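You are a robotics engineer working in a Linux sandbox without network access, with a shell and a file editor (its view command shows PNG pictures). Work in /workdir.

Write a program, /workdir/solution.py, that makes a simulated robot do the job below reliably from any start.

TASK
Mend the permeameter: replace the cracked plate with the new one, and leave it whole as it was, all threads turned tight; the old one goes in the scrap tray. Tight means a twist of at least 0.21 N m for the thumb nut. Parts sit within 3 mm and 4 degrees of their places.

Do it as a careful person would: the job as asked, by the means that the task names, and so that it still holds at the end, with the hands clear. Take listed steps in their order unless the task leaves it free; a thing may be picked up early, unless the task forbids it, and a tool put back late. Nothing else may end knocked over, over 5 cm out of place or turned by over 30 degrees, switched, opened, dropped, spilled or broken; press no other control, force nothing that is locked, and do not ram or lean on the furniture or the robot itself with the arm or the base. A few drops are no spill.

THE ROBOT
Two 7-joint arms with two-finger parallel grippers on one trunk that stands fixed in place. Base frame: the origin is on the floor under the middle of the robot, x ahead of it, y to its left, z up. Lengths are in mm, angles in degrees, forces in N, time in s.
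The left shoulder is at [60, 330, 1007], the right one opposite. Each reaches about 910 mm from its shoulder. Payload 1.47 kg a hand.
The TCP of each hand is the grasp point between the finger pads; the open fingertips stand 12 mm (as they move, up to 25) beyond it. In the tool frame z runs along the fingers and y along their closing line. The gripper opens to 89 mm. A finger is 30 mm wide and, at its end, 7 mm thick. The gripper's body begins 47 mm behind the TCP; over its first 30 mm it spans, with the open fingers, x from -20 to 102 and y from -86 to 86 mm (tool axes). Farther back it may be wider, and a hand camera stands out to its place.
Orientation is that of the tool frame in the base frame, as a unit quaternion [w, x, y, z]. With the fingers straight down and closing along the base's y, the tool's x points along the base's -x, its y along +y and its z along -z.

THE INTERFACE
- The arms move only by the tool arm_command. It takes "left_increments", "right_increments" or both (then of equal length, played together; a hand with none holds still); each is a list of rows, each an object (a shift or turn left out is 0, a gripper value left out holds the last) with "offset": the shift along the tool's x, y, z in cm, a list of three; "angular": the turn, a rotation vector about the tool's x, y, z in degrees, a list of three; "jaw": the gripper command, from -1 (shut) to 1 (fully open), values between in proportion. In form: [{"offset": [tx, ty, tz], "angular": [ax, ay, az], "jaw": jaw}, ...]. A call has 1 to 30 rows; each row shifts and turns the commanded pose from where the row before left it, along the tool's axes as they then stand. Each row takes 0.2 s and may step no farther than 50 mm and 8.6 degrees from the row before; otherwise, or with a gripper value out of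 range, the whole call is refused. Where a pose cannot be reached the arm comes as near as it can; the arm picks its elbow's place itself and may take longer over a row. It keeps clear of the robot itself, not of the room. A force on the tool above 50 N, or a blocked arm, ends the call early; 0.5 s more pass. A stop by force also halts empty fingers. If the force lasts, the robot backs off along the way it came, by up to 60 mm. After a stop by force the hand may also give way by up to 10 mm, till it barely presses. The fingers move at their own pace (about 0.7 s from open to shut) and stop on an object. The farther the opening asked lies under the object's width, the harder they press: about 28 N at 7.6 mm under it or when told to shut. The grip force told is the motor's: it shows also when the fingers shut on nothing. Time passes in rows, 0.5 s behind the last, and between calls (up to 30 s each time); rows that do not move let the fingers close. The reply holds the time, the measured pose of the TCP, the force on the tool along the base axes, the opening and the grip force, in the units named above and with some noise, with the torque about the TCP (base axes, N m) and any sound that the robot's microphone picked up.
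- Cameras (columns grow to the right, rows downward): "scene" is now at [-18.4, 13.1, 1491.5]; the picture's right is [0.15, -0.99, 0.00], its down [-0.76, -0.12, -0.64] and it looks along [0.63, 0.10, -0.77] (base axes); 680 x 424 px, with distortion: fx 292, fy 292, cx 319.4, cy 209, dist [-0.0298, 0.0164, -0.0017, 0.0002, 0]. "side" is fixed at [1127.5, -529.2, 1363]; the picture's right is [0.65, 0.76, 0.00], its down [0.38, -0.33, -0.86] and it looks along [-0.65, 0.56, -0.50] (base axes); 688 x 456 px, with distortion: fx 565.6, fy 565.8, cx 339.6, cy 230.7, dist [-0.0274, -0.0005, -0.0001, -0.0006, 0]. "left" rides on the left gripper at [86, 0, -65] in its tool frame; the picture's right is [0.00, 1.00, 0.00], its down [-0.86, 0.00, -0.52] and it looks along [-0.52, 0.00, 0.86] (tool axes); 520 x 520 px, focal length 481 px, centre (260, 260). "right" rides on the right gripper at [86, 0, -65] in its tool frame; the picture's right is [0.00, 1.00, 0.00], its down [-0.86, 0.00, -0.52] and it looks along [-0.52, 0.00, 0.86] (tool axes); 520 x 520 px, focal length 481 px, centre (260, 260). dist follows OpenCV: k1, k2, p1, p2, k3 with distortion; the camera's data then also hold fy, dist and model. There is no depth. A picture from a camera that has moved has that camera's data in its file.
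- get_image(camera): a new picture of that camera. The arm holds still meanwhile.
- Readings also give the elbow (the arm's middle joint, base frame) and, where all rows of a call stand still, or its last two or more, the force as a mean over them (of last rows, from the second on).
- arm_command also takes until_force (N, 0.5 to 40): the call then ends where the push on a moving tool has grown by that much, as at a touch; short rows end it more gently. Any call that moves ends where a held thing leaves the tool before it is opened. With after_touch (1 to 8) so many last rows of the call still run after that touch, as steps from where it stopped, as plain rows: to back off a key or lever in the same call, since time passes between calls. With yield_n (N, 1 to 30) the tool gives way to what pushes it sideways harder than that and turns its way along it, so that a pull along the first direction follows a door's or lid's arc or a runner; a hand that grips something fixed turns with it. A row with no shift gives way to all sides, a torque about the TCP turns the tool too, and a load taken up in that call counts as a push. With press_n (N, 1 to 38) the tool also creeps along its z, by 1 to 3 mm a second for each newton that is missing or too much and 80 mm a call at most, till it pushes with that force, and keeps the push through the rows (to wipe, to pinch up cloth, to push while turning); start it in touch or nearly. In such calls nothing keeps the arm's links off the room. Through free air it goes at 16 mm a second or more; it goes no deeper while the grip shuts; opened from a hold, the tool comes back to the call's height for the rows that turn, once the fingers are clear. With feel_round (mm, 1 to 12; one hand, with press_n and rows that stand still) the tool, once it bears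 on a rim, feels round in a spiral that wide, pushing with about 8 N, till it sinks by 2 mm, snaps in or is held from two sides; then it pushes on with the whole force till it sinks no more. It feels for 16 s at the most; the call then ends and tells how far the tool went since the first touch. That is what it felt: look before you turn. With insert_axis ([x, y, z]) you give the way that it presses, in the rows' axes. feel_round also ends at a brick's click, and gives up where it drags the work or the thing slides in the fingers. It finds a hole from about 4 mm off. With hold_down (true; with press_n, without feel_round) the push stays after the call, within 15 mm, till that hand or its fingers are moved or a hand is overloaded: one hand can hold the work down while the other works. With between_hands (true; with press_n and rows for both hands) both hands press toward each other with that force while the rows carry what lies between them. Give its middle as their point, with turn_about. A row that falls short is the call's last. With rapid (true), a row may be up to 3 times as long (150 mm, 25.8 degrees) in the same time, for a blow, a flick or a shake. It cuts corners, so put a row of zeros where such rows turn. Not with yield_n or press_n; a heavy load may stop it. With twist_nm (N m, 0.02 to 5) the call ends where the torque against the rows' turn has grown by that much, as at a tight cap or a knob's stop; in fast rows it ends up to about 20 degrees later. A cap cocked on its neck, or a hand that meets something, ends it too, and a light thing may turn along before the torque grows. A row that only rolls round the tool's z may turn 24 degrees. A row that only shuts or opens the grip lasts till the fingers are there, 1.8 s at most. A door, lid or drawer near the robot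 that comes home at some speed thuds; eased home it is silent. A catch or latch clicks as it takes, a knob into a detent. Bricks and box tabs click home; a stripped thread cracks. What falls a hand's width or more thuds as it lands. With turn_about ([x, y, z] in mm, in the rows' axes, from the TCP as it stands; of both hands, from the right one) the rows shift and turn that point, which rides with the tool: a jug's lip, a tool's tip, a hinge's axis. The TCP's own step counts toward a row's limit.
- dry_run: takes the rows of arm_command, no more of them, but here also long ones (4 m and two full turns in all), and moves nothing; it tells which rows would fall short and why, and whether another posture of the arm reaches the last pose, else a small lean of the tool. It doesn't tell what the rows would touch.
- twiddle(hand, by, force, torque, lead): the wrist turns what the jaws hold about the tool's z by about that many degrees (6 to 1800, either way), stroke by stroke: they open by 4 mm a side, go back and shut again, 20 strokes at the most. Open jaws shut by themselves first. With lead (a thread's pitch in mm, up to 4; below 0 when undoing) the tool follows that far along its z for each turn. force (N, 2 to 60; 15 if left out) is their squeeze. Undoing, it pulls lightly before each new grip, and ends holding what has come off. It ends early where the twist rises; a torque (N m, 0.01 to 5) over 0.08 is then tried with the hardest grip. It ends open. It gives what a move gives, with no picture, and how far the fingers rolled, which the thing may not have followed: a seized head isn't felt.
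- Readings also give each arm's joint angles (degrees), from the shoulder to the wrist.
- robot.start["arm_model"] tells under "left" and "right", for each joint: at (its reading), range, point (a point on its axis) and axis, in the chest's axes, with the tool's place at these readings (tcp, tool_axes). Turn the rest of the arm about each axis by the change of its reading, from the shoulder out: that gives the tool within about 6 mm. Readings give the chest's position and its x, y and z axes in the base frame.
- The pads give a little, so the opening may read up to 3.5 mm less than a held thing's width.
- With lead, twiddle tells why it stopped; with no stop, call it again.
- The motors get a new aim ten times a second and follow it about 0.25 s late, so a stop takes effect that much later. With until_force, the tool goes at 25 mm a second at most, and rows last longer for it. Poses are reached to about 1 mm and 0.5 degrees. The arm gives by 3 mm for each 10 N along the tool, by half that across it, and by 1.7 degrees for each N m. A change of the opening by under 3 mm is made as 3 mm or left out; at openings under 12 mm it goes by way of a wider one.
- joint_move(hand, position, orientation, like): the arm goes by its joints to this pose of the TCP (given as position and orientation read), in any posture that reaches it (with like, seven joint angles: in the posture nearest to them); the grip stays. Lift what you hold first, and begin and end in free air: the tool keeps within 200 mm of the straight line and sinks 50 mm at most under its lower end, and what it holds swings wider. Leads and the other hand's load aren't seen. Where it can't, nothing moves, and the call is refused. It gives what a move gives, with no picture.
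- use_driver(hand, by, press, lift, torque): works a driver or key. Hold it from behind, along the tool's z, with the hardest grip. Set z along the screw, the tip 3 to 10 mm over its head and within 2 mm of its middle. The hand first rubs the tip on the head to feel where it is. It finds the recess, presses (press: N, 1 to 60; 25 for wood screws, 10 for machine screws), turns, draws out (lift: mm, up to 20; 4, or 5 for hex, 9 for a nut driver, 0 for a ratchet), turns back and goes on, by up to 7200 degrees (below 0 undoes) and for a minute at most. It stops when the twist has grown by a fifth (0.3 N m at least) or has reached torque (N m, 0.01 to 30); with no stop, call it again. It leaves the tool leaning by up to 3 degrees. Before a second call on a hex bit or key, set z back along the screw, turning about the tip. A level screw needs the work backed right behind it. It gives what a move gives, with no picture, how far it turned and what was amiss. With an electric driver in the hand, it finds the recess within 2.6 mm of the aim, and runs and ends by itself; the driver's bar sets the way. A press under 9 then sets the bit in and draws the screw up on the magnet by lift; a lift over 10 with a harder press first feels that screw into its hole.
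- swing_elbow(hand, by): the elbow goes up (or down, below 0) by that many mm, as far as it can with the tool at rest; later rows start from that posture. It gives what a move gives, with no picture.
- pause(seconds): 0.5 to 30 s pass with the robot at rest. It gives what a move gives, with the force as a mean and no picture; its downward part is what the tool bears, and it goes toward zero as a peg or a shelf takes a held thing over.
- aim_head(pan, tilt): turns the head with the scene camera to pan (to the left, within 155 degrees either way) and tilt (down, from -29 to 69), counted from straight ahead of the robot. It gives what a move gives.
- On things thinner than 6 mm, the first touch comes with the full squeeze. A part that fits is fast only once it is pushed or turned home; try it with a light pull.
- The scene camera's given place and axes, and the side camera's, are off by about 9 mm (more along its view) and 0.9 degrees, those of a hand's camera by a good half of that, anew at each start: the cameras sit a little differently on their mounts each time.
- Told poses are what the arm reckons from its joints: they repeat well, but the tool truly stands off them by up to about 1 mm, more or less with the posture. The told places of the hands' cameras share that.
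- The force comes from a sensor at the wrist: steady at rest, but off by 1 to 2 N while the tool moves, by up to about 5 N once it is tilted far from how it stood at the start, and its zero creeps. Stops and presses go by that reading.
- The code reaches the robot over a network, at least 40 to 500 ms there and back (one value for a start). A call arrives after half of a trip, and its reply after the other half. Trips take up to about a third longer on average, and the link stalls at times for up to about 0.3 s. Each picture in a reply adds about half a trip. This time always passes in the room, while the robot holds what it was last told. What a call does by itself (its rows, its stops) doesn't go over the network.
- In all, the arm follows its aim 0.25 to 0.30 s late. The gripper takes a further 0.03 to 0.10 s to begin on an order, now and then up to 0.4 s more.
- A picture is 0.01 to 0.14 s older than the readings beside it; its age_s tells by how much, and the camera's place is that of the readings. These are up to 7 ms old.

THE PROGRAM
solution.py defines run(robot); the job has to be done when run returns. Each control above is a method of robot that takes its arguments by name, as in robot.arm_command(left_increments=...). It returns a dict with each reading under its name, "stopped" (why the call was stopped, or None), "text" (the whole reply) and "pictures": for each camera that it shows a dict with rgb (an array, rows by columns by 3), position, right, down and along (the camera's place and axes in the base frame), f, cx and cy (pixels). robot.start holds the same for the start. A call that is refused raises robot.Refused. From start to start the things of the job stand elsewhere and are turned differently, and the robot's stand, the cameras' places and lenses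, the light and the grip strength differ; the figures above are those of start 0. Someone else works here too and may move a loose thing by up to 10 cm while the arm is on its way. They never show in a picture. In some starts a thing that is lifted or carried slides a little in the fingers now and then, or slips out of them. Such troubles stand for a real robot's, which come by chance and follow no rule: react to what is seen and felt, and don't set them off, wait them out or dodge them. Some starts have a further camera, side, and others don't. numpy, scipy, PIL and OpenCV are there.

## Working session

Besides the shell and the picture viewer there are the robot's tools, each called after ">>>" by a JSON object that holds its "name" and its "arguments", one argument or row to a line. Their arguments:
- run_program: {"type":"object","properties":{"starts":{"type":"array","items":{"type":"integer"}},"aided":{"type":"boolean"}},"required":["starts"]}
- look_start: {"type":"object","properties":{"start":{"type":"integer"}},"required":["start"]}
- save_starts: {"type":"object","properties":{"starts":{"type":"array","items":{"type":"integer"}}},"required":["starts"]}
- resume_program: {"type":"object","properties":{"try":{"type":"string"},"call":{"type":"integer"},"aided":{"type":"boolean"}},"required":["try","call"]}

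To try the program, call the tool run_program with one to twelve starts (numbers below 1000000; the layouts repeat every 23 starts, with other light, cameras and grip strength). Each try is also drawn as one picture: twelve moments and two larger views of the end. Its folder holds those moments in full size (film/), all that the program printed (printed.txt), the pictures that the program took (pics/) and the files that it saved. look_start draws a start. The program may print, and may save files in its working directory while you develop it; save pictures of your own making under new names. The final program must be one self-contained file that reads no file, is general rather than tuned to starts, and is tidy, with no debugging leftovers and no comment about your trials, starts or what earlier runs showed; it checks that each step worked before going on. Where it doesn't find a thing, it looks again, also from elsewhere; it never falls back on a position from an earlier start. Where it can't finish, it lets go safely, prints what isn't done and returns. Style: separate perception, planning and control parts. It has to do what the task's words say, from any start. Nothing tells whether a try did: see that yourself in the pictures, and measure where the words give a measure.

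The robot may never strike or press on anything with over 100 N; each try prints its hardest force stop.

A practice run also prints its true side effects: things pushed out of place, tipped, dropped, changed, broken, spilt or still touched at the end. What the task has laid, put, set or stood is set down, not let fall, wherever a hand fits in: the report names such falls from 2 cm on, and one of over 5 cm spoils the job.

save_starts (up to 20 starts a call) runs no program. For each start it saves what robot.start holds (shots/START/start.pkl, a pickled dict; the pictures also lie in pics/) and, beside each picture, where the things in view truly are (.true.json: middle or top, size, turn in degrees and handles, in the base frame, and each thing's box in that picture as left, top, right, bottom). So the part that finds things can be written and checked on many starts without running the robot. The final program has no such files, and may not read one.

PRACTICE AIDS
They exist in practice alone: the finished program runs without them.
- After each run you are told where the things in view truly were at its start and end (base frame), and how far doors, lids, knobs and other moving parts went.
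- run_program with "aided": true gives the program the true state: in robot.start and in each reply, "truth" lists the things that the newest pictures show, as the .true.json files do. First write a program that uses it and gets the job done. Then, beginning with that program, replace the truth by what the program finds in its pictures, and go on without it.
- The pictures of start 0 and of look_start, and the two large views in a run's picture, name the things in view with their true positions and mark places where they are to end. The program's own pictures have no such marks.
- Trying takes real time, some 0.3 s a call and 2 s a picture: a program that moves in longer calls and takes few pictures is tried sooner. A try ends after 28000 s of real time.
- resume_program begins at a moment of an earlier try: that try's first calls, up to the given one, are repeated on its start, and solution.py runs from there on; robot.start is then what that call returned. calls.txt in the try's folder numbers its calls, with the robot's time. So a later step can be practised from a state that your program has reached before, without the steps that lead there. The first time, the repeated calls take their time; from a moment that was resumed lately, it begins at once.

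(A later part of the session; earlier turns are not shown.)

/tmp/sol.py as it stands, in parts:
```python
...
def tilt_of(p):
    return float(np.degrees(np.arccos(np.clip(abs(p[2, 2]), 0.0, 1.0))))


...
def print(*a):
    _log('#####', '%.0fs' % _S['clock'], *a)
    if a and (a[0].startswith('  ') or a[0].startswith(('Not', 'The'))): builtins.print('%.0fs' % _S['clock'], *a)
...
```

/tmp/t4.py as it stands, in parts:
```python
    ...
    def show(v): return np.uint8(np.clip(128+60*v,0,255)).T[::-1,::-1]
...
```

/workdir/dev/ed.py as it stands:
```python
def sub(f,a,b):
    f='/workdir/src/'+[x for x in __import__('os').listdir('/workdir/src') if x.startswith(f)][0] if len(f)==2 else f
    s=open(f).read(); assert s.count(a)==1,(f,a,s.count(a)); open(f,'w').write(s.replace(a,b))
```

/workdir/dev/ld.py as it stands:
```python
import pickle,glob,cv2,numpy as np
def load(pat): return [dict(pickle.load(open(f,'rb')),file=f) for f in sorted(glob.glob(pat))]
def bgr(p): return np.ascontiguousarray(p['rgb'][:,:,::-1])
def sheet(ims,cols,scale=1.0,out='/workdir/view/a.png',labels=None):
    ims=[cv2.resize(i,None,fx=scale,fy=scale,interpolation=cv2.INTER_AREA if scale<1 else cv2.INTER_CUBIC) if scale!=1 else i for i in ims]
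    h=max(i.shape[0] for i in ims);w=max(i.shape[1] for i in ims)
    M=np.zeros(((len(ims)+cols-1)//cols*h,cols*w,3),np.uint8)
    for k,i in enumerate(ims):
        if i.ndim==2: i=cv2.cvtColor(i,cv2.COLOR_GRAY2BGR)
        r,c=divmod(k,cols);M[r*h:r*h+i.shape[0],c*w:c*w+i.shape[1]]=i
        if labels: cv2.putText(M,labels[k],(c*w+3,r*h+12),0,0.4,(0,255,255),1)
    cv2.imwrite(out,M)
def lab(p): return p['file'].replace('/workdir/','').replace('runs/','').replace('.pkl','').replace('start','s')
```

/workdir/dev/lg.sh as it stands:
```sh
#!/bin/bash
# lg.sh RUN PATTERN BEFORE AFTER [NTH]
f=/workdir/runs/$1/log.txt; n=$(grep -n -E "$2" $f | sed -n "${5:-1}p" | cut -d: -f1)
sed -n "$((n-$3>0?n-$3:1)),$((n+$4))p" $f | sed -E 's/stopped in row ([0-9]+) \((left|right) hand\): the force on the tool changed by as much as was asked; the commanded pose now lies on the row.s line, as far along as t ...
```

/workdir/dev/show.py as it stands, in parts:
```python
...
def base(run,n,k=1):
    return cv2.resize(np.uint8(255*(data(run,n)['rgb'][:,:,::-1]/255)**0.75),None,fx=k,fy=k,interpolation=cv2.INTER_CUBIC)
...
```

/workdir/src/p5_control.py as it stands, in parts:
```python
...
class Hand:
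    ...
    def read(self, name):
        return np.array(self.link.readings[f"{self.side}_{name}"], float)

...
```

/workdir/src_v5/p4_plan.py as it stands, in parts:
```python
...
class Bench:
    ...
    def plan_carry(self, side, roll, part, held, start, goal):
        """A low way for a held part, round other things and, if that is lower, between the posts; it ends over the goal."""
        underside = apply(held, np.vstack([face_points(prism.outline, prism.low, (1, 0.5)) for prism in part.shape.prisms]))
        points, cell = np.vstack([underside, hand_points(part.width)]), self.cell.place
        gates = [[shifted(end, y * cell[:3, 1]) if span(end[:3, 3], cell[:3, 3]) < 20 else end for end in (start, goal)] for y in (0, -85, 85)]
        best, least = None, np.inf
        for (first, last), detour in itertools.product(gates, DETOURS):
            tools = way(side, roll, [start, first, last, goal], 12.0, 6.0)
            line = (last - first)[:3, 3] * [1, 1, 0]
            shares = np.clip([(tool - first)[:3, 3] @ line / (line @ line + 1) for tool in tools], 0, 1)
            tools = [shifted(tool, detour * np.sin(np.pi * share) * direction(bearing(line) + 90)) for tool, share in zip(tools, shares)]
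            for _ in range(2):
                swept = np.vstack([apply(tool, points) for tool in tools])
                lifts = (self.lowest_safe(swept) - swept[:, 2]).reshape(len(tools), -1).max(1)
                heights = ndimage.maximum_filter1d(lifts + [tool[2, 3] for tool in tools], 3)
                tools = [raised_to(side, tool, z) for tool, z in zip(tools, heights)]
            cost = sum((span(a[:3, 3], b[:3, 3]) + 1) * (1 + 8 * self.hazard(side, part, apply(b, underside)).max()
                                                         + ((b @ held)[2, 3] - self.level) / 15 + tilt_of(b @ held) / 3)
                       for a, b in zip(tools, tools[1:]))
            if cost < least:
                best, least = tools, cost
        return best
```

View /workdir/view/a.png

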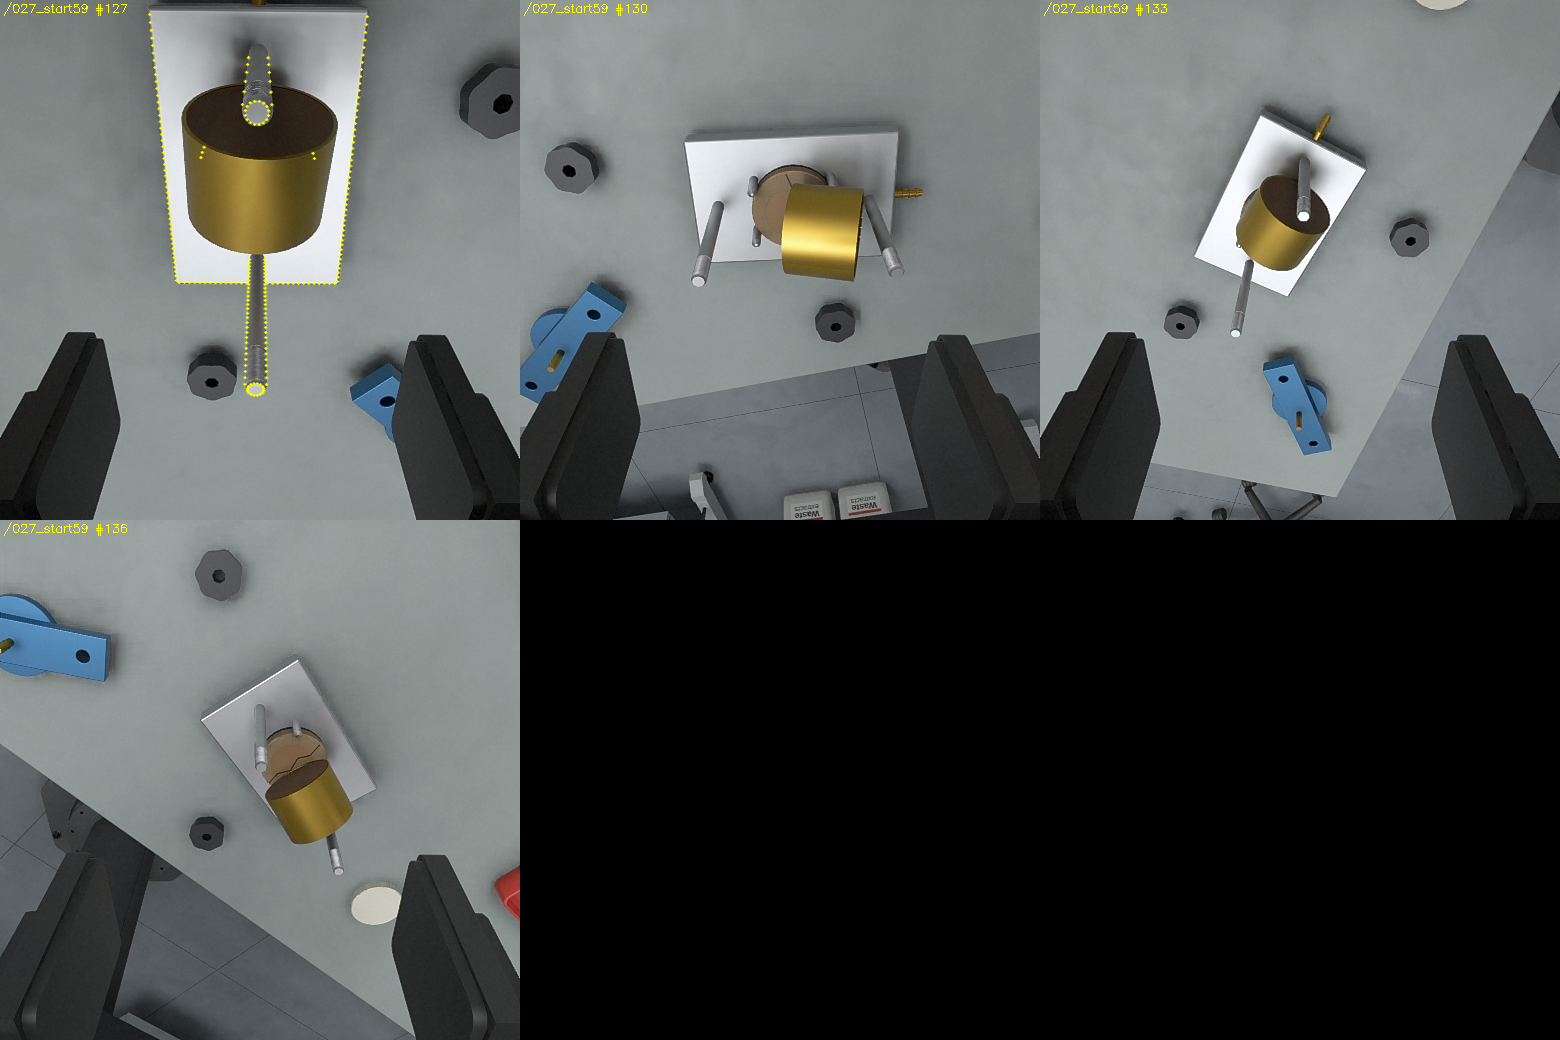

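```bash
cd /workdir && echo == 60; W=190 dev/lg.sh 027_start60 "does not sit" 26 40 | grep -v "idle"; 
```

```text
== 60
 find #203: new plate at [675.1 494.7 739.5] yaw -165.1 tilt 0.0 sup 0.98/124 pur 1.00 ERR [ 0.1 -0.3] z -0.5 
204 701s l 14rows u5.0 p[674.5 494.3 764.1] F[-0.3 0.2 0.6] Mz -0.03 w 67.3 g 0 J -16,46,2,1 [feel<approach<touch_down<grasp]
205 703s l 14rows u3.5 p[674.9 494.1 759.7] F[-1. 0.2 1.4] Mz -0.01 w 67.7 g 1 J -16,47,2,1 TOUCH 9 [feel<touch_down<grasp<pick]
207 705s l 1rows p[675.1 495.2 762.9] F[-0.7 0. -0.3] Mz -0.03 w 67.3 g 0 J -16,47,2,1 [follow<move<grasp<pick]
208 706s l jaw p[675. 495.2 762.8] F[-0.7 0.3 0.1] Mz -0.02 w 53.6 g 28 J -16,47,2,1 [jaws<shut_on<grasp<pick]
209 707s l 4rows p[674.2 495. 774.2] F[-0.4 0.4 0. ] Mz -0.02 w 53.6 g 28 J -16,45,2,1 [follow<move<pick<fetch]
 find_in_hand #211: new plate at [674.6 495.4 752.2] yaw -165.1 tilt 0.0 sup 0.90/168 pur 1.00 ERR [0.6 0.4] z 0.2 held [ 0.4 -0.3 22.4] change [ 0.4 -0.3 -0.7]
212 716s l 30rows p[631.2 229. 879.8] F[-0.1 0.1 0. ] Mz -0.03 w 53.6 g 28 J 11,26,-1,62 [follow<carry<insert<put_on]
213 718s l 7rows p[627.1 206.3 815.1] F[-0.3 -0.3 0.5] Mz -0.02 w 53.6 g 28 J 13,31,-1,67 [follow<carry<insert<put_on]
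 find_in_hand #215: new plate at [626.9 206.8 792.2] yaw -124.8 tilt 0.0 sup 0.77/168 pur 0.83 ERR [-0.1 -0.2] z 0.2 held [ 0.3 -0.3 22.7] change [-0.1 -0. 0.2]
216 722s l 2rows u5.0 p[627.4 206.6 809.9] F[-0.7 0.1 0.1] Mz -0.02 w 53.6 g 28 J 13,32,-1,67 [feel<approach<insert<put_on]
218 728s l 24rows u3.5 p[628.4 206.2 784.8] F[-0.5 -0.2 0.7] Mz -0.01 w 53.6 g 28 J 13,34,-1,67 TOUCH 23 [feel<ease_in<insert<put_on]
219 729s l jaw p[628.4 206.2 784.7] F[-0.3 -0.3 0.5] Mz -0.01 w 67.3 g 0 J 13,34,-1,67 [jaws<let_go<insert<put_on]
220 731s l 7rows p[627.6 206.3 911. ] F[-0.4 0.2 0.1] Mz -0.02 w 67.3 g 0 J 14,24,-2,67 [follow<move<rise<hover]
221 732s l 1rows p[626.6 206.2 910.9] F[-0.2 0.1 0.4] Mz -0.02 w 67.3 g 0 J 14,24,-2,67 [follow<move<hover<over_seat]
222 733s l jaw p[626.7 206.2 911. ] F[-0.2 0. 0.3] Mz -0.02 w 67.3 g 0 J 14,24,-2,67 [jaws<over_seat<inspect<settle]
 find_cell #224: cell at [627.2 206.1 739.1] yaw 55.2 tilt 0.0 sup 0.93/241 pur 1.00 ERR [ 0.1 -0.6] z -0.9 yaw 0.2 
 find_on_cell #224: new plate at [629.2 207.1 763.1] yaw 55.2 tilt 1.5 sup 0.89/54 pur 1.00 ERR [1.2 1.1] z 1.1 
##### 734s the new plate does not sit in its seat
225 735s l 1rows p[627.7 206.2 910.8] F[-0.4 0.2 0.6] Mz -0.02 w 67.3 g 0 J 14,24,-2,67 [follow<move<hover<over_seat]
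226 736s l jaw p[627.6 206.1 910.7] F[-0.5 0.3 0.6] Mz -0.02 w 67.3 g 0 J 14,24,-2,67 [jaws<over_seat<inspect<recover]
 find_cell #228: cell at [627.4 206.2 739.1] yaw 55.2 tilt 0.0 sup 0.94/241 pur 1.00 ERR [ 0.4 -0.5] z -0.9 yaw 0.2 
 find_on_cell #228: new plate at [628.8 206.2 761.1] yaw 55.2 tilt 0.0 sup 0.88/57 pur 1.00 ERR [0.8 0.2] z -0.9 
229 738s l 1rows p[627.7 206.1 910.7] F[-0.4 0.2 0.5] Mz -0.01 w 67.3 g 0 J 14,24,-2,67 [follow<move<hover<over_seat]
230 739s l jaw p[627.6 206.1 910.7] F[-0.4 0.2 0.6] Mz -0.02 w 67.3 g 0 J 14,24,-2,67 [jaws<over_seat<inspect<settle]
 find_cell #232: cell at [627.4 206.2 739.1] yaw 55.2 tilt 0.0 sup 0.93/241 pur 1.00 ERR [ 0.4 -0.5] z -0.9 yaw 0.2 
 find_on_cell #232: new plate at [629.6 207.7 764.6] yaw 55.3 tilt 3.7 sup 0.88/60 pur 1.00 ERR [1.6 1.7] z 2.6 
233 741s l 1rows p[627.7 206.1 910.7] F[-0.5 0.2 0.7] Mz -0.02 w 67.3 g 0 J 14,24,-2,67 [follow<move<hover<over_seat]
234 742s l jaw p[627.7 206.1 910.7] F[-0.6 0.1 0.6] Mz -0.02 w 67.3 g 0 J 14,24,-2,67 [jaws<over_seat<inspect<take_out]
 find_cell #236: cell at [627.4 206.2 739.1] yaw 55.2 tilt 0.0 sup 0.94/241 pur 1.00 ERR [ 0.4 -0.5] z -0.9 yaw 0.2 
 find_on_cell #236: new plate at [628.8 206.2 761.1] yaw 55.2 tilt 0.0 sup 0.86/57 pur 1.00 ERR [0.8 0.2] z -0.9 
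237 750s l 30rows u5.0 p[627.4 206.1 794.1] F[-0.4 -0.4 0.6] Mz -0.01 w 67.3 g 0 J 14,33,-2,67 [feel<approach<touch_down<grasp]
238 751s l 3rows u5.0 p[627.2 205.9 782.9] F[-0.3 -0.1 0.5] Mz -0.01 w 67.3 g 0 J 14,34,-2,67 [feel<approach<touch_down<grasp]
239 753s l 14rows u3.5 p[627.5 205.8 777.4] F[ 0.2 -0.1 0.7] Mz -0.01 w 67.3 g 1 J 14,35,-2,67 TOUCH 10 [feel<touch_down<grasp<take_out]
241 755s l 1rows p[628.8 206.9 784.5] F[-0.4 0. 0.5] Mz -0.02 w 67.3 g 0 J 14,35,-2,66 [follow<move<grasp<take_out]
242 756s l jaw p[628.9 206.8 784.8] F[-0.3 -0.3 0.9] Mz -0.02 w 53.6 g 28 J 14,35,-2,66 [jaws<shut_on<grasp<take_out]
243 760s l 16rows u10.0 p[628.4 206.6 815.2] F[-0.2 -0.2 0.2] Mz -0.02 w 53.6 g 28 J 14,32,-2,67 [feel<take_out<take_off<put_on]
 find_in_hand #245: new plate at [628. 206.6 792.3] yaw -124.8 tilt 0.0 sup 0.78/168 pur 0.84 ERR [-0. 0.6] z 0.3 held [-0.2 -0.3 22.8] change [-0.2 -0.3 -0.4]
246 772s l 30rows p[657.1 424.8 796.2] F[-0.3 0. 0. ] Mz -0.01 w 53.6 g 28 J -8,38,-1,16 [follow<carry<park<take_off]
247 774s l 7rows p[666.3 494.6 796.1] F[-0.2 0. 0. ] Mz -0.02 w 53.6 g 28 J -15,42,0,0 [follow<carry<park<take_off]
248 775s l 6rows u5.0 p[666.6 494.3 772.1] F[-0.3 -0.5 0. ] Mz -0.01 w 53.6 g 28 J -15,44,-0,0 [feel<approach<touch_down<put_down]
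249 779s l 26rows u3.5 p[666.6 494.3 762.8] F[-0.3 0. 0.8] Mz -0.02 w 53.6 g 28 J -15,45,-0,0 TOUCH 13 [feel<touch_down<put_down<park]
251 780s l jaw p[666.5 494.3 762.8] F[-0.4 -0.1 0.5] Mz -0.01 w 67.3 g 0 J -15,45,-0,0 [jaws<let_go<put_down<park]
252 782s l 3rows p[666.1 494.2 782.7] F[ 0.1 -0.3 0.4] Mz -0.02 w 67.3 g 0 J -15,43,-0,0 [follow<move<put_down<park]
253 784s l 7rows p[665.9 494.2 910.4] F[ 0.2 0.3 -0.4] Mz -0.01 w 67.3 g 0 J -15,34,-0,0 [follow<move<rise<put_down]
254 787s l 10rows p[626.3 207.4 910.8] F[-0.4 0.1 0. ] Mz -0.01 w 67.3 g 0 J 12,24,-0,67 [follow<move<hover<over_seat]
255 789s l jaw p[626.1 206.2 910.8] F[-0.2 0. 0.9] Mz -0.02 w 67.3 g 0 J 12,24,-0,67 [jaws<over_seat<put_on]
```

```bash
cd /workdir && echo == 60b; W=190 dev/lg.sh 027_start60 "can't grip" 14 16 | grep -v "idle"; echo == 43;  W=190 dev/lg.sh 027_start43 "not held well" 16 2 | grep -v idle; echo == 40; grep -E "find_cell|twiddle \{|#####" runs/027_start40/log.txt | sed -E 's/  +/ /g; s/\{.by.: ([-0-9.]+).*torque.: ([0-9.]+).*\}/\1 \2/' | cut -c1-170 | awk '/find_cell/{y=$0; sub(/.*\] yaw /,"",y); split(y,a," "); if (p!="" && (a[1]-p>1.5||p-a[1]>1.5)) {print l2; print l1; print}; p=a[1]} {l2=l1; l1=$0}'
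```

```text
== 60b
292 842s l jaw p[627.2 206.7 910.4] F[-0.1 0.1 0.4] Mz -0.01 w 67.3 g 0 J 16,24,-5,66 [jaws<over_seat<put_on]
 find_cell #294: cell at [627.4 206.2 739.1] yaw 55.2 tilt 0.0 sup 0.95/244 pur 1.00 ERR [ 0.4 -0.5] z -0.9 yaw 0.2 
295 844s l jaw p[627.2 206.7 910.4] F[0. 0. 0.4] Mz -0.01 w 67.3 g 0 J 16,24,-5,66 [jaws<pick<fetch<put_on]
296 846s l 9rows p[715.2 134.1 911.5] F[-0.1 0.1 0.5] Mz -0.01 w 67.3 g 0 J 13,50,8,2 [follow<move<hover<line_up]
 find #298: brass soil ring at [715. 133.8 739.3] yaw 143.3 tilt 0.0 sup 0.95/164 pur 1.00 ERR [ 1. -0.2] z -0.7 
299 848s l 1rows p[714.9 133.2 910.9] F[-0.4 0.2 0.4] Mz -0.01 w 67.3 g 0 J 13,50,8,2 [follow<move<hover<line_up]
300 850s l 4rows p[714.3 133.1 832.2] F[ 0.1 -0.3 0. ] Mz -0.02 w 67.3 g 0 J 12,52,7,3 [follow<move<line_up<pick]
 find #302: brass soil ring at [799. 131.7 739.1] yaw 143.3 tilt 0.0 sup 1.00/90 pur 1.00 ERR [0. 0.7] z -0.9 
##### 851s the soil ring lies where this hand can't grip it
303 853s l 4rows p[714. 133. 911.7] F[-0.3 -0.2 0.6] Mz -0.01 w 67.3 g 0 J 13,50,8,2 [follow<move<rise<recover]
304 854s l 5rows p[ 798. 132.4 1002.5] F[-0.4 -0.1 0.1] Mz 0.00 w 67.3 g 0 J 12,50,7,2 [follow<move<hover<views]
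 find #306: brass soil ring at [799.1 130.4 739.1] yaw 143.3 tilt 0.0 sup 0.93/71 pur 1.00 ERR [ 0.1 -0.6] z -0.9 
307 858s l 10rows p[627.6 206.7 910.3] F[-0.4 -0.3 0.4] Mz -0.01 w 67.3 g 0 J 16,24,-5,66 [follow<move<hover<over_seat]
308 859s l jaw p[628. 206.6 910.2] F[-0.2 -0.3 0.5] Mz -0.01 w 67.3 g 0 J 16,24,-5,66 [jaws<over_seat<put_on]
 find_cell #310: cell at [627.3 206.2 739.1] yaw 55.2 tilt 0.0 sup 0.95/245 pur 1.00 ERR [ 0.2 -0.5] z -0.9 yaw 0.2 
311 861s l jaw p[628. 206.7 910.2] F[-0.3 -0.3 0.6] Mz -0.01 w 67.3 g 0 J 16,24,-5,66 [jaws<pick<fetch<put_on]
312 863s l 9rows p[798.3 130. 910.4] F[-0.5 -0.4 -0.3] Mz 0.01 w 67.3 g 0 J 12,58,7,2 [follow<move<hover<line_up]
 find #314: brass soil ring at [799.1 130.7 739.3] yaw 143.3 tilt 0.0 sup 0.96/156 pur 1.00 ERR [ 0.1 -0.3] z -0.7 
315 865s l 1rows p[798.7 130.9 911.3] F[-0.7 -0.3 0.1] Mz 0.00 w 67.3 g 0 J 12,58,7,2 [follow<move<hover<line_up]
== 43
236 807s l 4rows p[606.6 194.9 832.3] F[ 0.3 -0.2 0.2] Mz -0.01 w 66.4 g 0 J 11,26,3,41 [follow<move<line_up<pick]
 find #238: brass soil ring at [606.5 195.2 738.7] yaw 86.1 tilt 0.0 sup 0.96/252 pur 1.00 ERR [-0.5 -0.8] z -1.3 
239 812s l 14rows u5.0 p[606.7 194.6 775.3] F[ 0. -0.1 0.5] Mz 0.00 w 66.4 g 0 J 11,32,3,42 [feel<approach<grasp<pick]
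240 814s l jaw p[606.9 194.5 775.6] F[ 0.7 -0.1 0.7] Mz 0.00 w 53.7 g 28 J 11,32,3,42 [jaws<shut_on<grasp<pick]
241 815s l 4rows p[606.7 195.1 787.7] F[ 0. 0. -1.8] Mz 0.00 w 53.7 g 28 J 11,31,3,41 [follow<move<pick<fetch]
 find_in_hand #243: brass soil ring at [607.1 195.9 751.7] yaw -154.1 tilt 0.0 sup 0.92/306 pur 1.00 ERR [ 0.1 -0.1] z -0.3 held [ 0.6 -0.6 35.8] change [ 0.6 -0.6 -2.9]
244 817s l 1rows u5.0 p[606.7 195.1 787.6] F[-0.1 0. -1.8] Mz 0.00 w 53.7 g 28 J 11,31,3,41 [feel<approach<touch_down<put_down]
245 821s l 26rows u3.5 p[606.7 195.1 775.7] F[ 0.1 0. -1.6] Mz 0.00 w 53.7 g 28 J 11,32,3,41 TOUCH 15 [feel<touch_down<put_down<pick]
247 823s l jaw p[607.1 195. 776.1] F[0.1 0.2 0.4] Mz 0.00 w 66.9 g 0 J 11,32,3,41 [jaws<let_go<put_down<pick]
248 825s l 3rows p[606.2 195.5 795.7] F[0. 0. 0.1] Mz 0.00 w 66.9 g 0 J 11,30,3,41 [follow<move<put_down<pick]
249 827s l 6rows p[606.5 195.5 910.3] F[0.1 0.2 0.4] Mz -0.01 w 66.9 g 0 J 11,20,3,41 [follow<move<rise<put_down]
##### 827s the soil ring was not held well
250 828s l 4rows p[702.8 130.2 909.8] F[0.2 0. 0.9] Mz -0.01 w 66.9 g 0 J 17,46,-0,68 [follow<move<hover<over_seat]
251 829s l jaw p[702.4 130. 909.2] F[0. 0. 0.4] Mz 0.00 w 66.9 g 0 J 17,46,-0,68 [jaws<over_seat<inspect<recover]
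== 40
 find_cell #447: cell at [664.9 179.2 739. ] yaw 80.3 tilt 0.0 sup 1.00/144 pur 1.00 ERR [ 0. -0.2] z -1.0 yaw 0.3 
453 1384s l twiddle -120.0 0.8 p[662. 231.5 857.9] F[0.3 1.4 0. ] Mz -0.03 w 46.4 g 0 J 12,33,-4,28 fingers rolled: -120.0 | strokes: 2 N[-164, 60] [twiddle<turn<clamp]
 find_cell #458: cell at [654.2 177.5 738.9] yaw 93.2 tilt 0.0 sup 0.98/192 pur 0.92 ERR [-0.3 -0.1] z -1.1 yaw 0.2 
```

```bash
cd /workdir && cat dev/gap.py; python dev/gap.py 027_start40 026_start31 | cut -c1-400; W=260 dev/lg.sh 027_start40 "tighten the thumb nuts" 0 400 | grep -E "twiddle \{|find_cell" | sed -E "s/\{.by.: ([-0-9.]+).*torque.: ([0-9.]+).*\}/by \1 tq \2/; s/the twist at the wrist rose to the torque asked for/TQ/; s/sup.*//" | cut -c1-190
```

```text
# gap.py RUN... : each nut's angle short of its thread's stop, through the clamping
import sys,pickle,glob,os,re
import numpy as np
wrap=lambda a:(a+180)%360-180
for r in sys.argv[1:]:
    run='/workdir/runs/'+r;on=False;ref={};out=[];clamp=False
    for l in open(run+'/log.txt'):
        if l.startswith('#####') and ('put on the thumb' in l or 'put_on' in l): on=True
        if l.startswith('#####') and ('tighten the' in l or 's clamp' in l): clamp=True
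        if not on: continue
        m=re.match(r"(\d+) (\d+)s . twiddle \{'by': (-?[\d.]+).*?'torque': ([\d.]+).*rolled: (-?[\d.]+)",l)
        if m and clamp: out.append('T%s:%d'%(m[4],float(m[5])))
        m=re.match(r"(\d+) get_image",l)
        if m and os.path.exists(run+'/p%03d.pkl'%int(m[1])):
            tr=pickle.load(open(run+'/p%03d.pkl'%int(m[1]),'rb'))['truth']
            b=[t for t in tr if t['name']=='cell base']
            if not b: continue
            b=b[0];d=np.array([np.cos(np.radians(b['yaw'])),np.sin(np.radians(b['yaw']))]);cur={}
            for t in tr:
                if t['name']=='thumb nut' and 838<t['centre'][2]<850:
                    k=int((np.array(t['centre'][:2])-b['centre'][:2])@d>-10);a=t['yaw']-b['yaw']
                    if t['centre'][2]>=848: ref[k]=a
                    if k in ref: cur[k]=int((a-ref[k]+20)%360-20)
            s='(%s,%s)'%(cur.get(0),cur.get(1))
            if clamp and (not out or out[-1]!=s): out.append(s)
    print(r,' '.join(out))
027_start40 (321,181) T0.08:364 (293,178) T0.08:22 (238,42) T0.8:-120 (266,14) T0.08:8 (270,13) T0.4:1 (266,15) T0.4:10 (267,8) T0.4:1 (268,8) T0.4:1 (268,8)
026_start31 (286,8) T0.08:429 (287,274) T0.08:1 (287,267) T0.8:-120 (287,28) T0.08:249 (-1,27) T0.08:1 (1,27) T0.4:62 (1,305) T0.4:9 (1,301) T0.4:16 (0,302) T0.4:10 (0,298) T0.4:10 (-1,298)
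 find_cell #414: cell at [665. 178.4 739. ] yaw 80.0 tilt 0.0 
 find_cell #418: cell at [665. 178.5 739. ] yaw 80.0 tilt 0.0 
 find_cell #422: cell at [665. 178.5 739. ] yaw 80.0 tilt 0.0 
433 1334s l twiddle by 900.0 tq 0.08 p[673.3 227.8 861.1] F[-0.1 1. 0.1] Mz -0.04 w 44.5 g 0 J 1,36,12,-51 fingers rolled: 364.0 | strokes: 4 | stopped: TQ N[-2, 87] [twid
 find_cell #438: cell at [664.8 178.5 739. ] yaw 80.1 tilt 0.0 
442 1359s l twiddle by 900.0 tq 0.08 p[673.1 228.3 861.1] F[ 0.1 1.3 -0.3] Mz -0.02 w 47.9 g 0 J -8,38,24,-115 fingers rolled: 22.0 | strokes: 2 | stopped: TQ N[-138, 32] 
 find_cell #447: cell at [664.9 179.2 739. ] yaw 80.3 tilt 0.0 
453 1384s l twiddle by -120.0 tq 0.8 p[662. 231.5 857.9] F[0.3 1.4 0. ] Mz -0.03 w 46.4 g 0 J 12,33,-4,28 fingers rolled: -120.0 | strokes: 2 N[-164, 60] [twiddle<turn<clamp]
 find_cell #458: cell at [654.2 177.5 738.9] yaw 93.2 tilt 0.0 
469 1417s l twiddle by 900.0 tq 0.08 p[655.9 127.5 858.6] F[0. 1.1 0.2] Mz -0.03 w 45.6 g 0 J 6,39,17,-70 fingers rolled: 8.0 | strokes: 2 | stopped: TQ N[-167, 64] [twidd
 find_cell #474: cell at [653.8 176.7 739. ] yaw 92.9 tilt 0.0 
478 1439s l twiddle by 150.0 tq 0.4 p[650. 227.6 860.8] F[-0.1 1.2 0.2] Mz -0.04 w 44.8 g 0 J -3,32,16,-78 fingers rolled: 1.0 | strokes: 2 | stopped: TQ N[-165, 60] [twid
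 find_cell #483: cell at [652.8 177.6 739. ] yaw 93.2 tilt 0.0 
487 1462s l twiddle by 150.0 tq 0.4 p[655.2 129.2 859. ] F[0.2 1.1 0. ] Mz -0.05 w 45.6 g 0 J 5,38,19,-75 fingers rolled: 10.0 | strokes: 2 | stopped: TQ N[-172, 61] [twid
 find_cell #492: cell at [652.3 177.5 739. ] yaw 92.8 tilt 0.0 
503 1493s l twiddle by 150.0 tq 0.4 p[649.9 227. 860.9] F[0.1 1.3 0.2] Mz -0.04 w 46.0 g 0 J -3,32,16,-78 fingers rolled: 1.0 | strokes: 2 | stopped: TQ N[-172, 62] [twidd
 find_cell #508: cell at [652.1 177.9 739. ] yaw 92.4 tilt 0.0 
512 1516s l twiddle by 150.0 tq 0.4 p[654.1 127.9 861.5] F[0.4 1. 0. ] Mz -0.04 w 47.9 g 0 J 4,38,20,-76 fingers rolled: 1.0 | strokes: 2 | stopped: TQ N[-172, 62] [twiddl
 find_cell #517: cell at [652.1 177.5 739. ] yaw 92.2 tilt 0.0 
 find_cell #521: cell at [652.1 177.3 739. ] yaw 92.4 tilt 0.0 
```

```bash
cd /workdir && ls dev; for f in dev/e*.py; do echo "--- $f: $(grep -c '' $f) lines: $(grep -m2 '^#' $f | tr '\n' ' ' | cut -c1-200)"; done; python dev/gap.py $(cd runs; ls -d 027_* | grep -v 59) | sed -E 's/ T0.08:[0-9]+ / s /g; s/ T0.4:/ t/g' | cut -c1-250
```

```text
base.py
bp.py
c1.py
e1.py
e10.py
e11.py
e12.py
e13.py
e14.py
e15.py
e16.py
e17.py
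e2.py
e3.py
e4.py
e5.py
e6.py
e7.py
e8.py
e9.py
ed.py
gap.py
layouts.py
ld.py
lg.sh
lib.py
nuts.py
ny.py
show.py
simplan.py
tr.py
wrap.py
--- dev/e1.py: 17 lines: 
--- dev/e10.py: 18 lines: 
--- dev/e11.py: 30 lines: 
--- dev/e12.py: 40 lines: 
--- dev/e13.py: 45 lines: 
--- dev/e14.py: 49 lines: 
--- dev/e15.py: 59 lines: 
--- dev/e16.py: 20 lines: 
--- dev/e17.py: 11 lines: 
--- dev/e2.py: 25 lines: 
--- dev/e3.py: 13 lines: 
--- dev/e4.py: 16 lines: 
--- dev/e5.py: 38 lines: 
--- dev/e6.py: 27 lines: 
--- dev/e7.py: 17 lines: 
--- dev/e8.py: 34 lines: 
--- dev/e9.py: 16 lines: 
--- dev/ed.py: 3 lines: 
027_start40 (321,181) s (293,178) s (238,42) T0.8:-120 (266,14) s (270,13) t1 (266,15) t10 (267,8) t1 (268,8) t1 (268,8)
027_start42 (108,278) s (306,278) s (301,278) T0.8:-120 (54,278) s (49,323) s (45,312) t62 (-8,313) t0 (-13,313) t0 (-13,312) t0 (339,312) t0 (-20,313)
027_start43 (34,241) s (302,241) s (296,241) T0.8:-120 (54,240) s (56,-18) s (56,-20) t82 (-19,339) t0 (338,-20) t0 (338,327) t0 (337,328) t9 (337,324)
027_start44 (24,277) s (307,278) s (302,278) T0.8:-120 (62,278) s (62,-19) s (62,-16) t82 (329,-16) t9 (327,-16) t1 (327,-16) t1 (326,-16) t0 (326,-15)
027_start45 (55,-2) s (290,-2) s (287,-2) T0.8:-120 (47,-3) s (47,-14) s (47,-16) t63 (322,-16) t1 (320,-16) t1 (320,333) t10 (320,333) t1 (320,333)
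027_start46 (163,174) T0.8:-241 (163,55) s (269,55) s (273,55) T0.8:-120 (33,55) s (33,-8) s (33,-10) t81 (317,-9) t1 (316,-10) t39 (316,336) t0 (316,336) t0 (316,334)
027_start47 (143,210) s (143,265) s (143,261) T0.8:-120 (143,21) s (-7,21) s (-11,22) t61 (-10,317) t0 (-11,314) t36 (-17,314) t0 (-17,313) t1 (336,313)
027_start57 (137,237) s (299,237) s (291,237) T0.8:-120 (48,238) s (48,0) s (48,3) t84 (323,3) t1 (321,3) t21 (321,-1) t10 (319,-1) t22 (319,0)
027_start58 (260,322) s (300,322) s (293,322) T0.8:-120 (53,322) s (53,335) s (53,334) t62 (-15,334) t1 (336,334) t11 (336,332) t1 (336,332) t10 (336,328)
027_start60 (152,51) s (281,51) s (279,51) T0.8:-120 (39,51) s (39,-8) s (39,-14) t40 (335,-14) t21 (335,-15) t1 (333,-15) t30 (333,-18)
027_start62 (105,60) s (105,260) s (105,256) T0.8:-120 (105,16) s (2,16) s (-7,17) t42 (-7,328) t1 (-17,328) t45 (-17,324) t1 (333,324)
```

```bash
cd /workdir && grep -H -B1 -E "^##### .*slipped" runs/*/log.txt | grep "#####" | sed -E 's/runs\///; s/\/log.txt:##### / /' ; echo; grep -H -E "held thing left" runs/*/log.txt | sed -E 's/runs\///; s/\/log.txt:/ /; s/F\[.*stopped in row/row/; s/  +/ /g; s/\(.*left the tool//' | cut -c1-140; echo; for n in $(ls runs | cut -c1-3 | uniq); do echo -n "$n:$(ls -d runs/${n}_* | wc -l)/$(grep -l 'take off the soil' runs/${n}_*/log.txt 2>/dev/null | wc -l) "; done
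```

```text
014_start2 545s   the thumb nut slipped out of the fingers
016_start2 490s   the thumb nut slipped out of the fingers
016_start2 879s   the new plate slipped out of the fingers
017_start1 1029s   the thumb nut slipped out of the fingers
017_start8 517s   the head slipped out of the fingers
017_start8 802s   the new plate slipped out of the fingers
019_start14 557s   the soil ring slipped out of the fingers
019_start15 874s   the head slipped out of the fingers
019_start16 585s   the cracked plate slipped out of the fingers
019_start22 271s   the thumb nut slipped out of the fingers
024_start7 1916s   the head slipped out of the fingers
025_start17 3552s   the thumb nut slipped out of the fingers
026_start28 1163s   the thumb nut slipped out of the fingers
027_start59 550s   the soil ring slipped out of the fingers

014_start2 114 544s l 22rows p[611.3 240.4 912.2] row 22 ; the commanded pose is now the measured one [move<hover<set_down<park]
016_start2 93 488s l 5rows p[611.8 240.6 824.4] row 5 ; the commanded pose is now the measured one [move<set_down<park<take_off]
016_start2 338 878s l 13rows p[631.4 164.1 911. ] row 4 ; the commanded pose is now the measured one [move<hover<set_down<park]
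017_start1 330 1027s r 9rows p[ 629.7 -112.8 911. ] row 4 ; the commanded pose is now the measured one [move<hover<over_seat<insert]
017_start8 109 514s l 22rows {'until_force': 10.0} p[629.7 101.3 868.4] row 12 ; the commanded pose is now the measured one [feel<take_out<t
017_start8 271 801s l 11rows p[592.7 238.2 911.3] row 6 ; the commanded pose is now the measured one [move<hover<set_down<park]
019_start14 125 556s l idle p[627.4 207.5 835.3] row 1 ; the commanded pose is now the measured one [look<check_hold<take_out<take_off]
019_start15 315 873s l 30rows p[590.3 280.7 811.4] row 14 ; the commanded pose is now the measured one [follow<carry<insert<put_on]
019_start22 63 270s l 5rows p[679.3 296.4 812. ] row 1 ; the commanded pose is now the measured one [follow<carry<park<take_off]
024_start9 291 789s l 4rows p[605.8 156.6 861.1] row 3 ; the commanded pose is now the measured one [follow<move<rise<run]
024_start9 <run_path>.Mishap: the arm was stopped: stopped in row 3 ; the commanded pose is now the measured one
025_start17 1001 3551s l 30rows p[621.2 142.2 885.6] row 13 ; the commanded pose is now the measured one N[-129] [follow<carry<park<take_off
026_start28 404 1162s l 30rows p[675.2 337.9 801.6] row 9 ; the commanded pose is now the measured one N[-16] [follow<carry<insert<put_on]
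027_start59 121 549s l 30rows p[641.1 177.2 881.5] row 10 ; the commanded pose is now the measured one [follow<carry<park<take_off]

003:1/0 004:1/0 005:1/0 006:1/0 007:1/0 008:1/0 009:1/0 010:1/0 011:1/0 012:1/0 013:12/0 014:3/3 015:2/0 016:6/6 017:8/8 018:3/3 019:12/12 020:12/0 021:5/0 022:6/0 023:6/0 024:8/0 025:12/0 026:12/12 027:12/12 
```

```bash
cd /workdir && python - <<'E'
import sys
sys.argv=['x']
src=open('dev/show.py').read().split("if __name__")[0]
exec(src)
run='/workdir/runs/027_start59'
a=base(run,127)[60:280,150:370]; b=base(run,136)[190:370,200:380]; c=base(run,115)[40:300,130:390]
ims=[cv2.resize(x,(440,440),interpolation=cv2.INTER_CUBIC) for x in (a,b,c)]
cv2.imwrite('view/a.png',np.hstack(ims))
E
```

```text
(no output)
```

View /workdir/view/a.png

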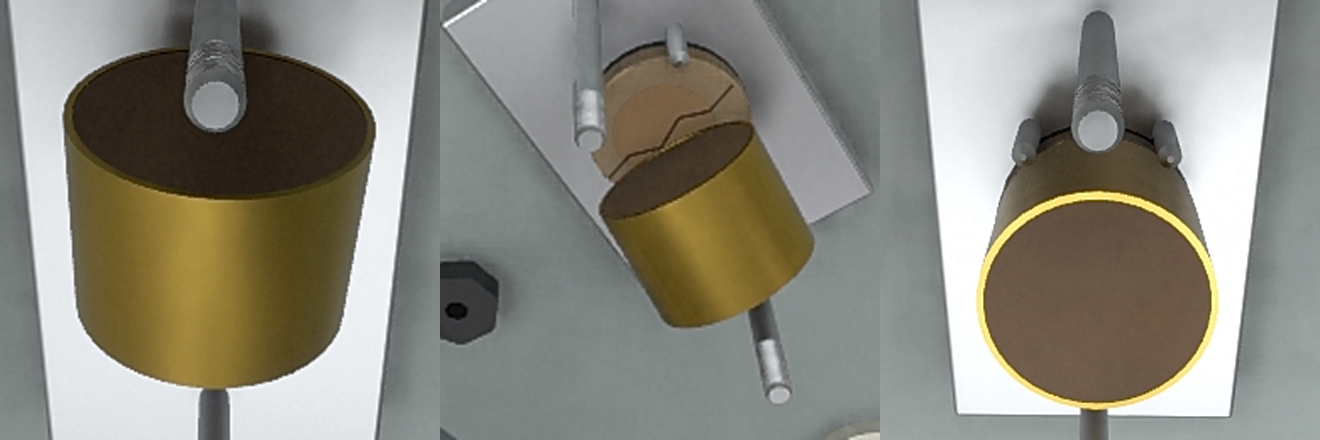

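```bash
cd /workdir && cat dev/simplan.py; cat dev/lib.py
```

```text
exec(open('/workdir/dev/lib.py').read())
import pickle,time
from multiprocessing import Pool
runs={}
for r in sorted(glob.glob('/workdir/runs/01[89]_*')+glob.glob('/workdir/runs/020_*')):
    if os.path.exists(r+'/map.pkl'): runs[int(r.split('start')[1])%23]=r
def sim(k):
    b=Bench();b.grid,b.room,b.headroom,b.cell.place,pl=pickle.load(open(runs[k]+'/map.pkl','rb'));b.level=b.cell.place[2,3]
    for p,q in zip(b.loose,pl): p.place=q
    ap=gaps(b.grid.reshape(-1,3),b.solids()).reshape(b.room.shape);top=cv2.fillConvexPoly(np.zeros(ap.shape,np.uint8),cv2.convexHull(cv2.findNonZero(np.uint8((b.room>0)|(ap<20)))),1);b.inland=ndimage.distance_transform_edt(top)*4
    side=max(SHOULDER,key=lambda s:nut_slack(s,b.cell.place));other=[s for s in SHOULDER if s!=side][0]
    S=0.6;c=b.cell.place[:3,3]
    px=lambda P:np.int32(np.column_stack([260-(P[:,1]-c[1]*.5)*S,200-(P[:,0]-c[0])*S])*16)
    yy,xx=np.mgrid[:400,:520];W=np.column_stack([c[0]+(200-yy.ravel())/S,c[1]*.5+(260-xx.ravel())/S,xx.ravel()*0])
    im=np.full((400,520,3),90,np.uint8);im[(b.read(b.room,W)>2).reshape(400,520)]=200;im[(b.read(b.headroom,W)<0).reshape(400,520)]=(60,60,130)
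    def poly(place,o,col,th=1): cv2.polylines(im,[px(apply(place,np.column_stack([o,0*o[:,0]])))],True,col,th,cv2.LINE_AA,4)
    poly(b.cell.place,rectangle(132,88),(0,0,0),2);poly(b.tray.place,TRAY.face,(0,0,255),2);poly(b.new_plate.place,circle(27),(255,255,255),2)
    out=[];t0=time.time()
    def carry(s,part,held,a,g,col):
        roll=(yaw_and_swing(a)[0]-azimuth(s,a[:3,3]))%360
        tools=b.plan_carry(s,roll,part,held,a,g);P=np.array([(t@held)[:3,3] for t in tools])
        cv2.polylines(im,[px(P)],False,col,1,cv2.LINE_AA,4)
        und=face_points(part.shape.face,0,(1,.5));d=np.r_[0,np.linalg.norm(np.diff(P[:,:2],axis=0),axis=1)]
        oth=[(p.place,p.shape.prisms) for p in b.loose if p is not part and (p is not b.tray or span(P[-1],p.place[:3,3])>30)]
        over=np.array([gaps(apply(t@held,und)*[1,1,0]+b.level*UP,oth).min()<3 for t in tools])
        out.append('%s %d/%d/%d'%(part.name[:4],d.sum(),d[over].sum(),d[P[:,2]>b.level+50].sum()))
    cols={'thumb nut':(0,0,0),'head':(255,60,0),'soil ring':(0,130,190),'cracked plate':(0,60,130),'new plate':(255,255,255)}
    def cellpose(part): return b.plan_cell(side,part,apply(b.cell.place,[part.seat[0],0,part.entry+9]))
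    def park(s,part,held,a,taker):
        pl=b.plan_parking(s,part,held,taker)
        if pl is None: out.append(part.name+' NOROOM');return
        carry(s,part,held,a,pl[0],cols[part.name]);q=pl[0]@held;part.place=upright([*q[:2,3],b.level],yaw_of(q));b.loose.append(part);poly(part.place,part.shape.face,cols[part.name],2)
    def hand_for(part,point): return min(SHOULDER,key=lambda s:(lean_needed(s,part,point)+10*(s!=side),span(point,SHOULDER[s])))
    for part in (*b.nuts,b.head,b.ring):
        b.stack.remove(part);park(side,part,nominal_hold(part),cellpose(part),side)
    p=b.old_plate;b.stack.remove(p);h=hand_for(p,b.tray.place[:3,3]);lean=lean_needed(h,p,b.tray.place[:3,3]);held,a=nominal_hold(p),cellpose(p)
    if h!=side or lean>12:
        park(side,p,held,a,h);held,a=b.plan_grip(h,p,[x for x in LEANS if x>=min(lean,32)]);b.loose.remove(p)
    carry(h,p,held,a,b.plan_scrap(h,held)[1],cols[p.name])
    p=b.new_plate
    if b.plan_grip(side,p,[0]) is None:
        h=hand_for(p,p.place[:3,3]);held,a=b.plan_grip(h,p,LEANS);b.loose.remove(p);park(h,p,held,a,side)
    for p in (b.new_plate,b.ring,b.head,*b.nuts):
        g=b.plan_grip(side,p,[0])
        if g is None: out.append(p.name+' NOGRIP');b.loose.remove(p);continue
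        b.loose.remove(p);carry(side,p,g[0],g[1],cellpose(p),cols[p.name]);b.stack.append(p)
    return im,'%d %.0fs '%(k,time.time()-t0)+' '.join(out)
if __name__=='__main__':
    ks=[int(a) for a in sys.argv[1:]] or sorted(runs)
    with Pool() as P_: R=P_.map(sim,ks)
    for r in R: print(r[1])
    sheet([r[0] for r in R[:12]],4,labels=[str(k) for k in ks])
import sys,os;sys.path[:0]=['/workdir/dev']
from ld import *
for f in sorted(glob.glob('/workdir/src/p[1-9]_*.py')): exec(compile(open(f).read(),f,'exec'))
np.set_printoptions(suppress=True,linewidth=200,precision=2)
def T(p,name): return [t for t in p['truth'] if t['name']==name]
def draw(pic,scale=2):
    im=cv2.resize(np.ascontiguousarray(np.uint8(np.clip(pic.rgb*1.3,0,255))[:,:,::-1]),None,fx=scale,fy=scale,interpolation=cv2.INTER_CUBIC)
    if hasattr(pic,'dbg'):
        for p,n,o,w in zip(*pic.dbg[:4]):
            c=(0,255,0) if w>0 and abs(o)<1.5 else (0,0,255)
            q=(p+0.5)*scale-0.5
            cv2.circle(im,tuple(int(v*16) for v in q),int(16*0.6*scale),c,-1,cv2.LINE_AA,4)
    return im
def groups(pics):
    G={}
    for p in pics:
        px,n,o,w,pts,world=p.dbg
        mm=np.linalg.norm(world-p.camera[:3,3],axis=1)/p.focal[0]
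        for t,oo,ww in zip(p.tags,o*mm,w*(abs(o)<2.5)): G.setdefault(t,[]).append((oo,ww))
    return G
def regress(acc,pic,shape,place,pre=''):
    pts,tan=visible_edges(pic,shape,place)
    if not len(pts): return
    px=pic.project(apply(place,pts));n=(pic.project(apply(place,pts+0.1*tan))-px)[:,::-1]*[1,-1];n/=np.linalg.norm(n,axis=1,keepdims=True)
    o,w=edge_offsets(pic,px,n,2.0)
    out=np.cross(tan,UP)
    for i,t in enumerate(pic.tags):
        if t.endswith('s'):
            d=pts[i,:2]-shape.prisms[int(t[:-1])].outline.mean(0);out[i]=np.r_[d/np.linalg.norm(d),0]
    a=np.sum((pic.project(apply(place,pts+out))-px)*n,1);b=np.sum((pic.project(apply(place,pts+UP))-px)*n,1)
    for i,t in enumerate(pic.tags):
        k=pre+t
        if len(shape.prisms[int(t[:-1])].outline)==4 and not t.endswith('s'): k+='x' if abs(out[i,0])>.5 else 'y'
        acc.setdefault(k,[]).append((a[i],b[i],o[i],w[i]))
def report(acc):
    for k,v in sorted(acc.items()):
        v=np.array(v);x=np.zeros(2)
        for it in range(8):
            w=v[:,3]/(1+((v[:,2]-v[:,:2]@x)/0.8)**2);A=v[:,:2]
            x=np.linalg.solve(A.T@(w[:,None]*A)+1e-1*np.eye(2),A.T@(w*v[:,2]))
        r=v[:,2]-v[:,:2]@x
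        print('%-10s n %5d  grow %.2f  up %.2f   med|r| %.2f px  w %.2f'%(k,len(v),*x,np.median(abs(r)),v[:,3].mean()))
def seen(shape,others):
    return Shape(list(shape.prisms),shape.colour,shape.face,shape.level,shape.period)
def P(d,mount=np.eye(4)):
    if d.get('cam')=='scene': return Picture(d)
    return Picture(d,d['tool'][:3,3] if 'tool' in d else d['tcp'],d['w'],mount)
def mute(ps,z): return [Prism(p.outline,p.low+z,p.high+z,'') for p in ps]
```

```bash
cd /workdir && sed -i "s#glob.glob('/workdir/runs/01\[89\]_\*')+glob.glob('/workdir/runs/020_\*')#glob.glob('/workdir/runs/02[067]_*')#; s#d\[P\[:,2\]>b.level+50\].sum()#d[P[:,2]>b.level+70].sum()#" dev/simplan.py && python dev/simplan.py > /tmp/before.txt; python - <<'E'
exec(open('/workdir/dev/ed.py').read())
sub('p4', "+ ((b @ held)[2, 3] - self.level) / 15 + tilt_of(b @ held) / 3)", "+ (((b @ held)[2, 3] - self.level) / 23) ** 2 + tilt_of(b @ held) / 3)")
E
python dev/simplan.py > /tmp/after.txt; python - <<'E'
import re,numpy as np
for f in ('before','after'):
    rows=[np.array(re.findall(r'(\d+)/(\d+)/(\d+)',l),float) for l in open(f'/tmp/{f}.txt')]
    print(f,len(rows))
    for name,idx in (('nut off',[0,1]),('head off',[2]),('ring off',[3]),('old',[4]),('new',[-5]),('ring on',[-4]),('head on',[-3]),('nut on',[-2,-1])):
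        a=np.vstack([r[idx] for r in rows]); print('  %-9s len %.0f over %.1f high %.0f  (n high>0: %d)'%(name,*a.mean(0),(a[:,2]>0).sum()))
E
grep -E "NO" /tmp/after.txt | cut -c1-200
```

```text
Still running in the background as job /tmp/bash_jobs.1000/8df6ecdf4281 (pid 12634).
```

```bash
cd /workdir; J=/tmp/bash_jobs.1000/8df6ecdf4281; ls $J; cat $J/stdout $J/stderr | tail -30; cat $J/rc 2>/dev/null; wc -l /tmp/before.txt /tmp/after.txt; grep -n "/ 23\|/ 15 +" src/p4*; ps aux | grep simplan | head -5; nproc; uptime
```

```text
pid
rc
stderr
stdout
waiter
before 23
  nut off   len 219 over 0.0 high 76  (n high>0: 46)
  head off  len 210 over 4.4 high 79  (n high>0: 23)
  ring off  len 140 over 0.0 high 21  (n high>0: 7)
  old       len 241 over 0.0 high 58  (n high>0: 15)
  new       len 243 over 0.0 high 50  (n high>0: 13)
  ring on   len 140 over 0.0 high 20  (n high>0: 5)
  head on   len 211 over 2.4 high 89  (n high>0: 23)
  nut on    len 215 over 0.0 high 90  (n high>0: 46)
after 23
  nut off   len 227 over 0.0 high 72  (n high>0: 46)
  head off  len 241 over 15.8 high 69  (n high>0: 23)
  ring off  len 157 over 10.6 high 0  (n high>0: 1)
  old       len 276 over 24.7 high 15  (n high>0: 7)
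  new       len 277 over 27.1 high 12  (n high>0: 6)
  ring on   len 155 over 11.3 high 0  (n high>0: 0)
  head on   len 242 over 8.4 high 78  (n high>0: 23)
  nut on    len 224 over 1.4 high 84  (n high>0: 46)
0
  23 /tmp/before.txt
  23 /tmp/after.txt
  46 total
318:                                                         + (((b @ held)[2, 3] - self.level) / 23) ** 2 + tilt_of(b @ held) / 3)
agent    12689  0.0  0.0   4320  2632 ?        S    11:32   0:00 grep simplan
2
 11:32:14 up 20:15,  0 users,  load average: 0.20, 1.71, 1.39
```

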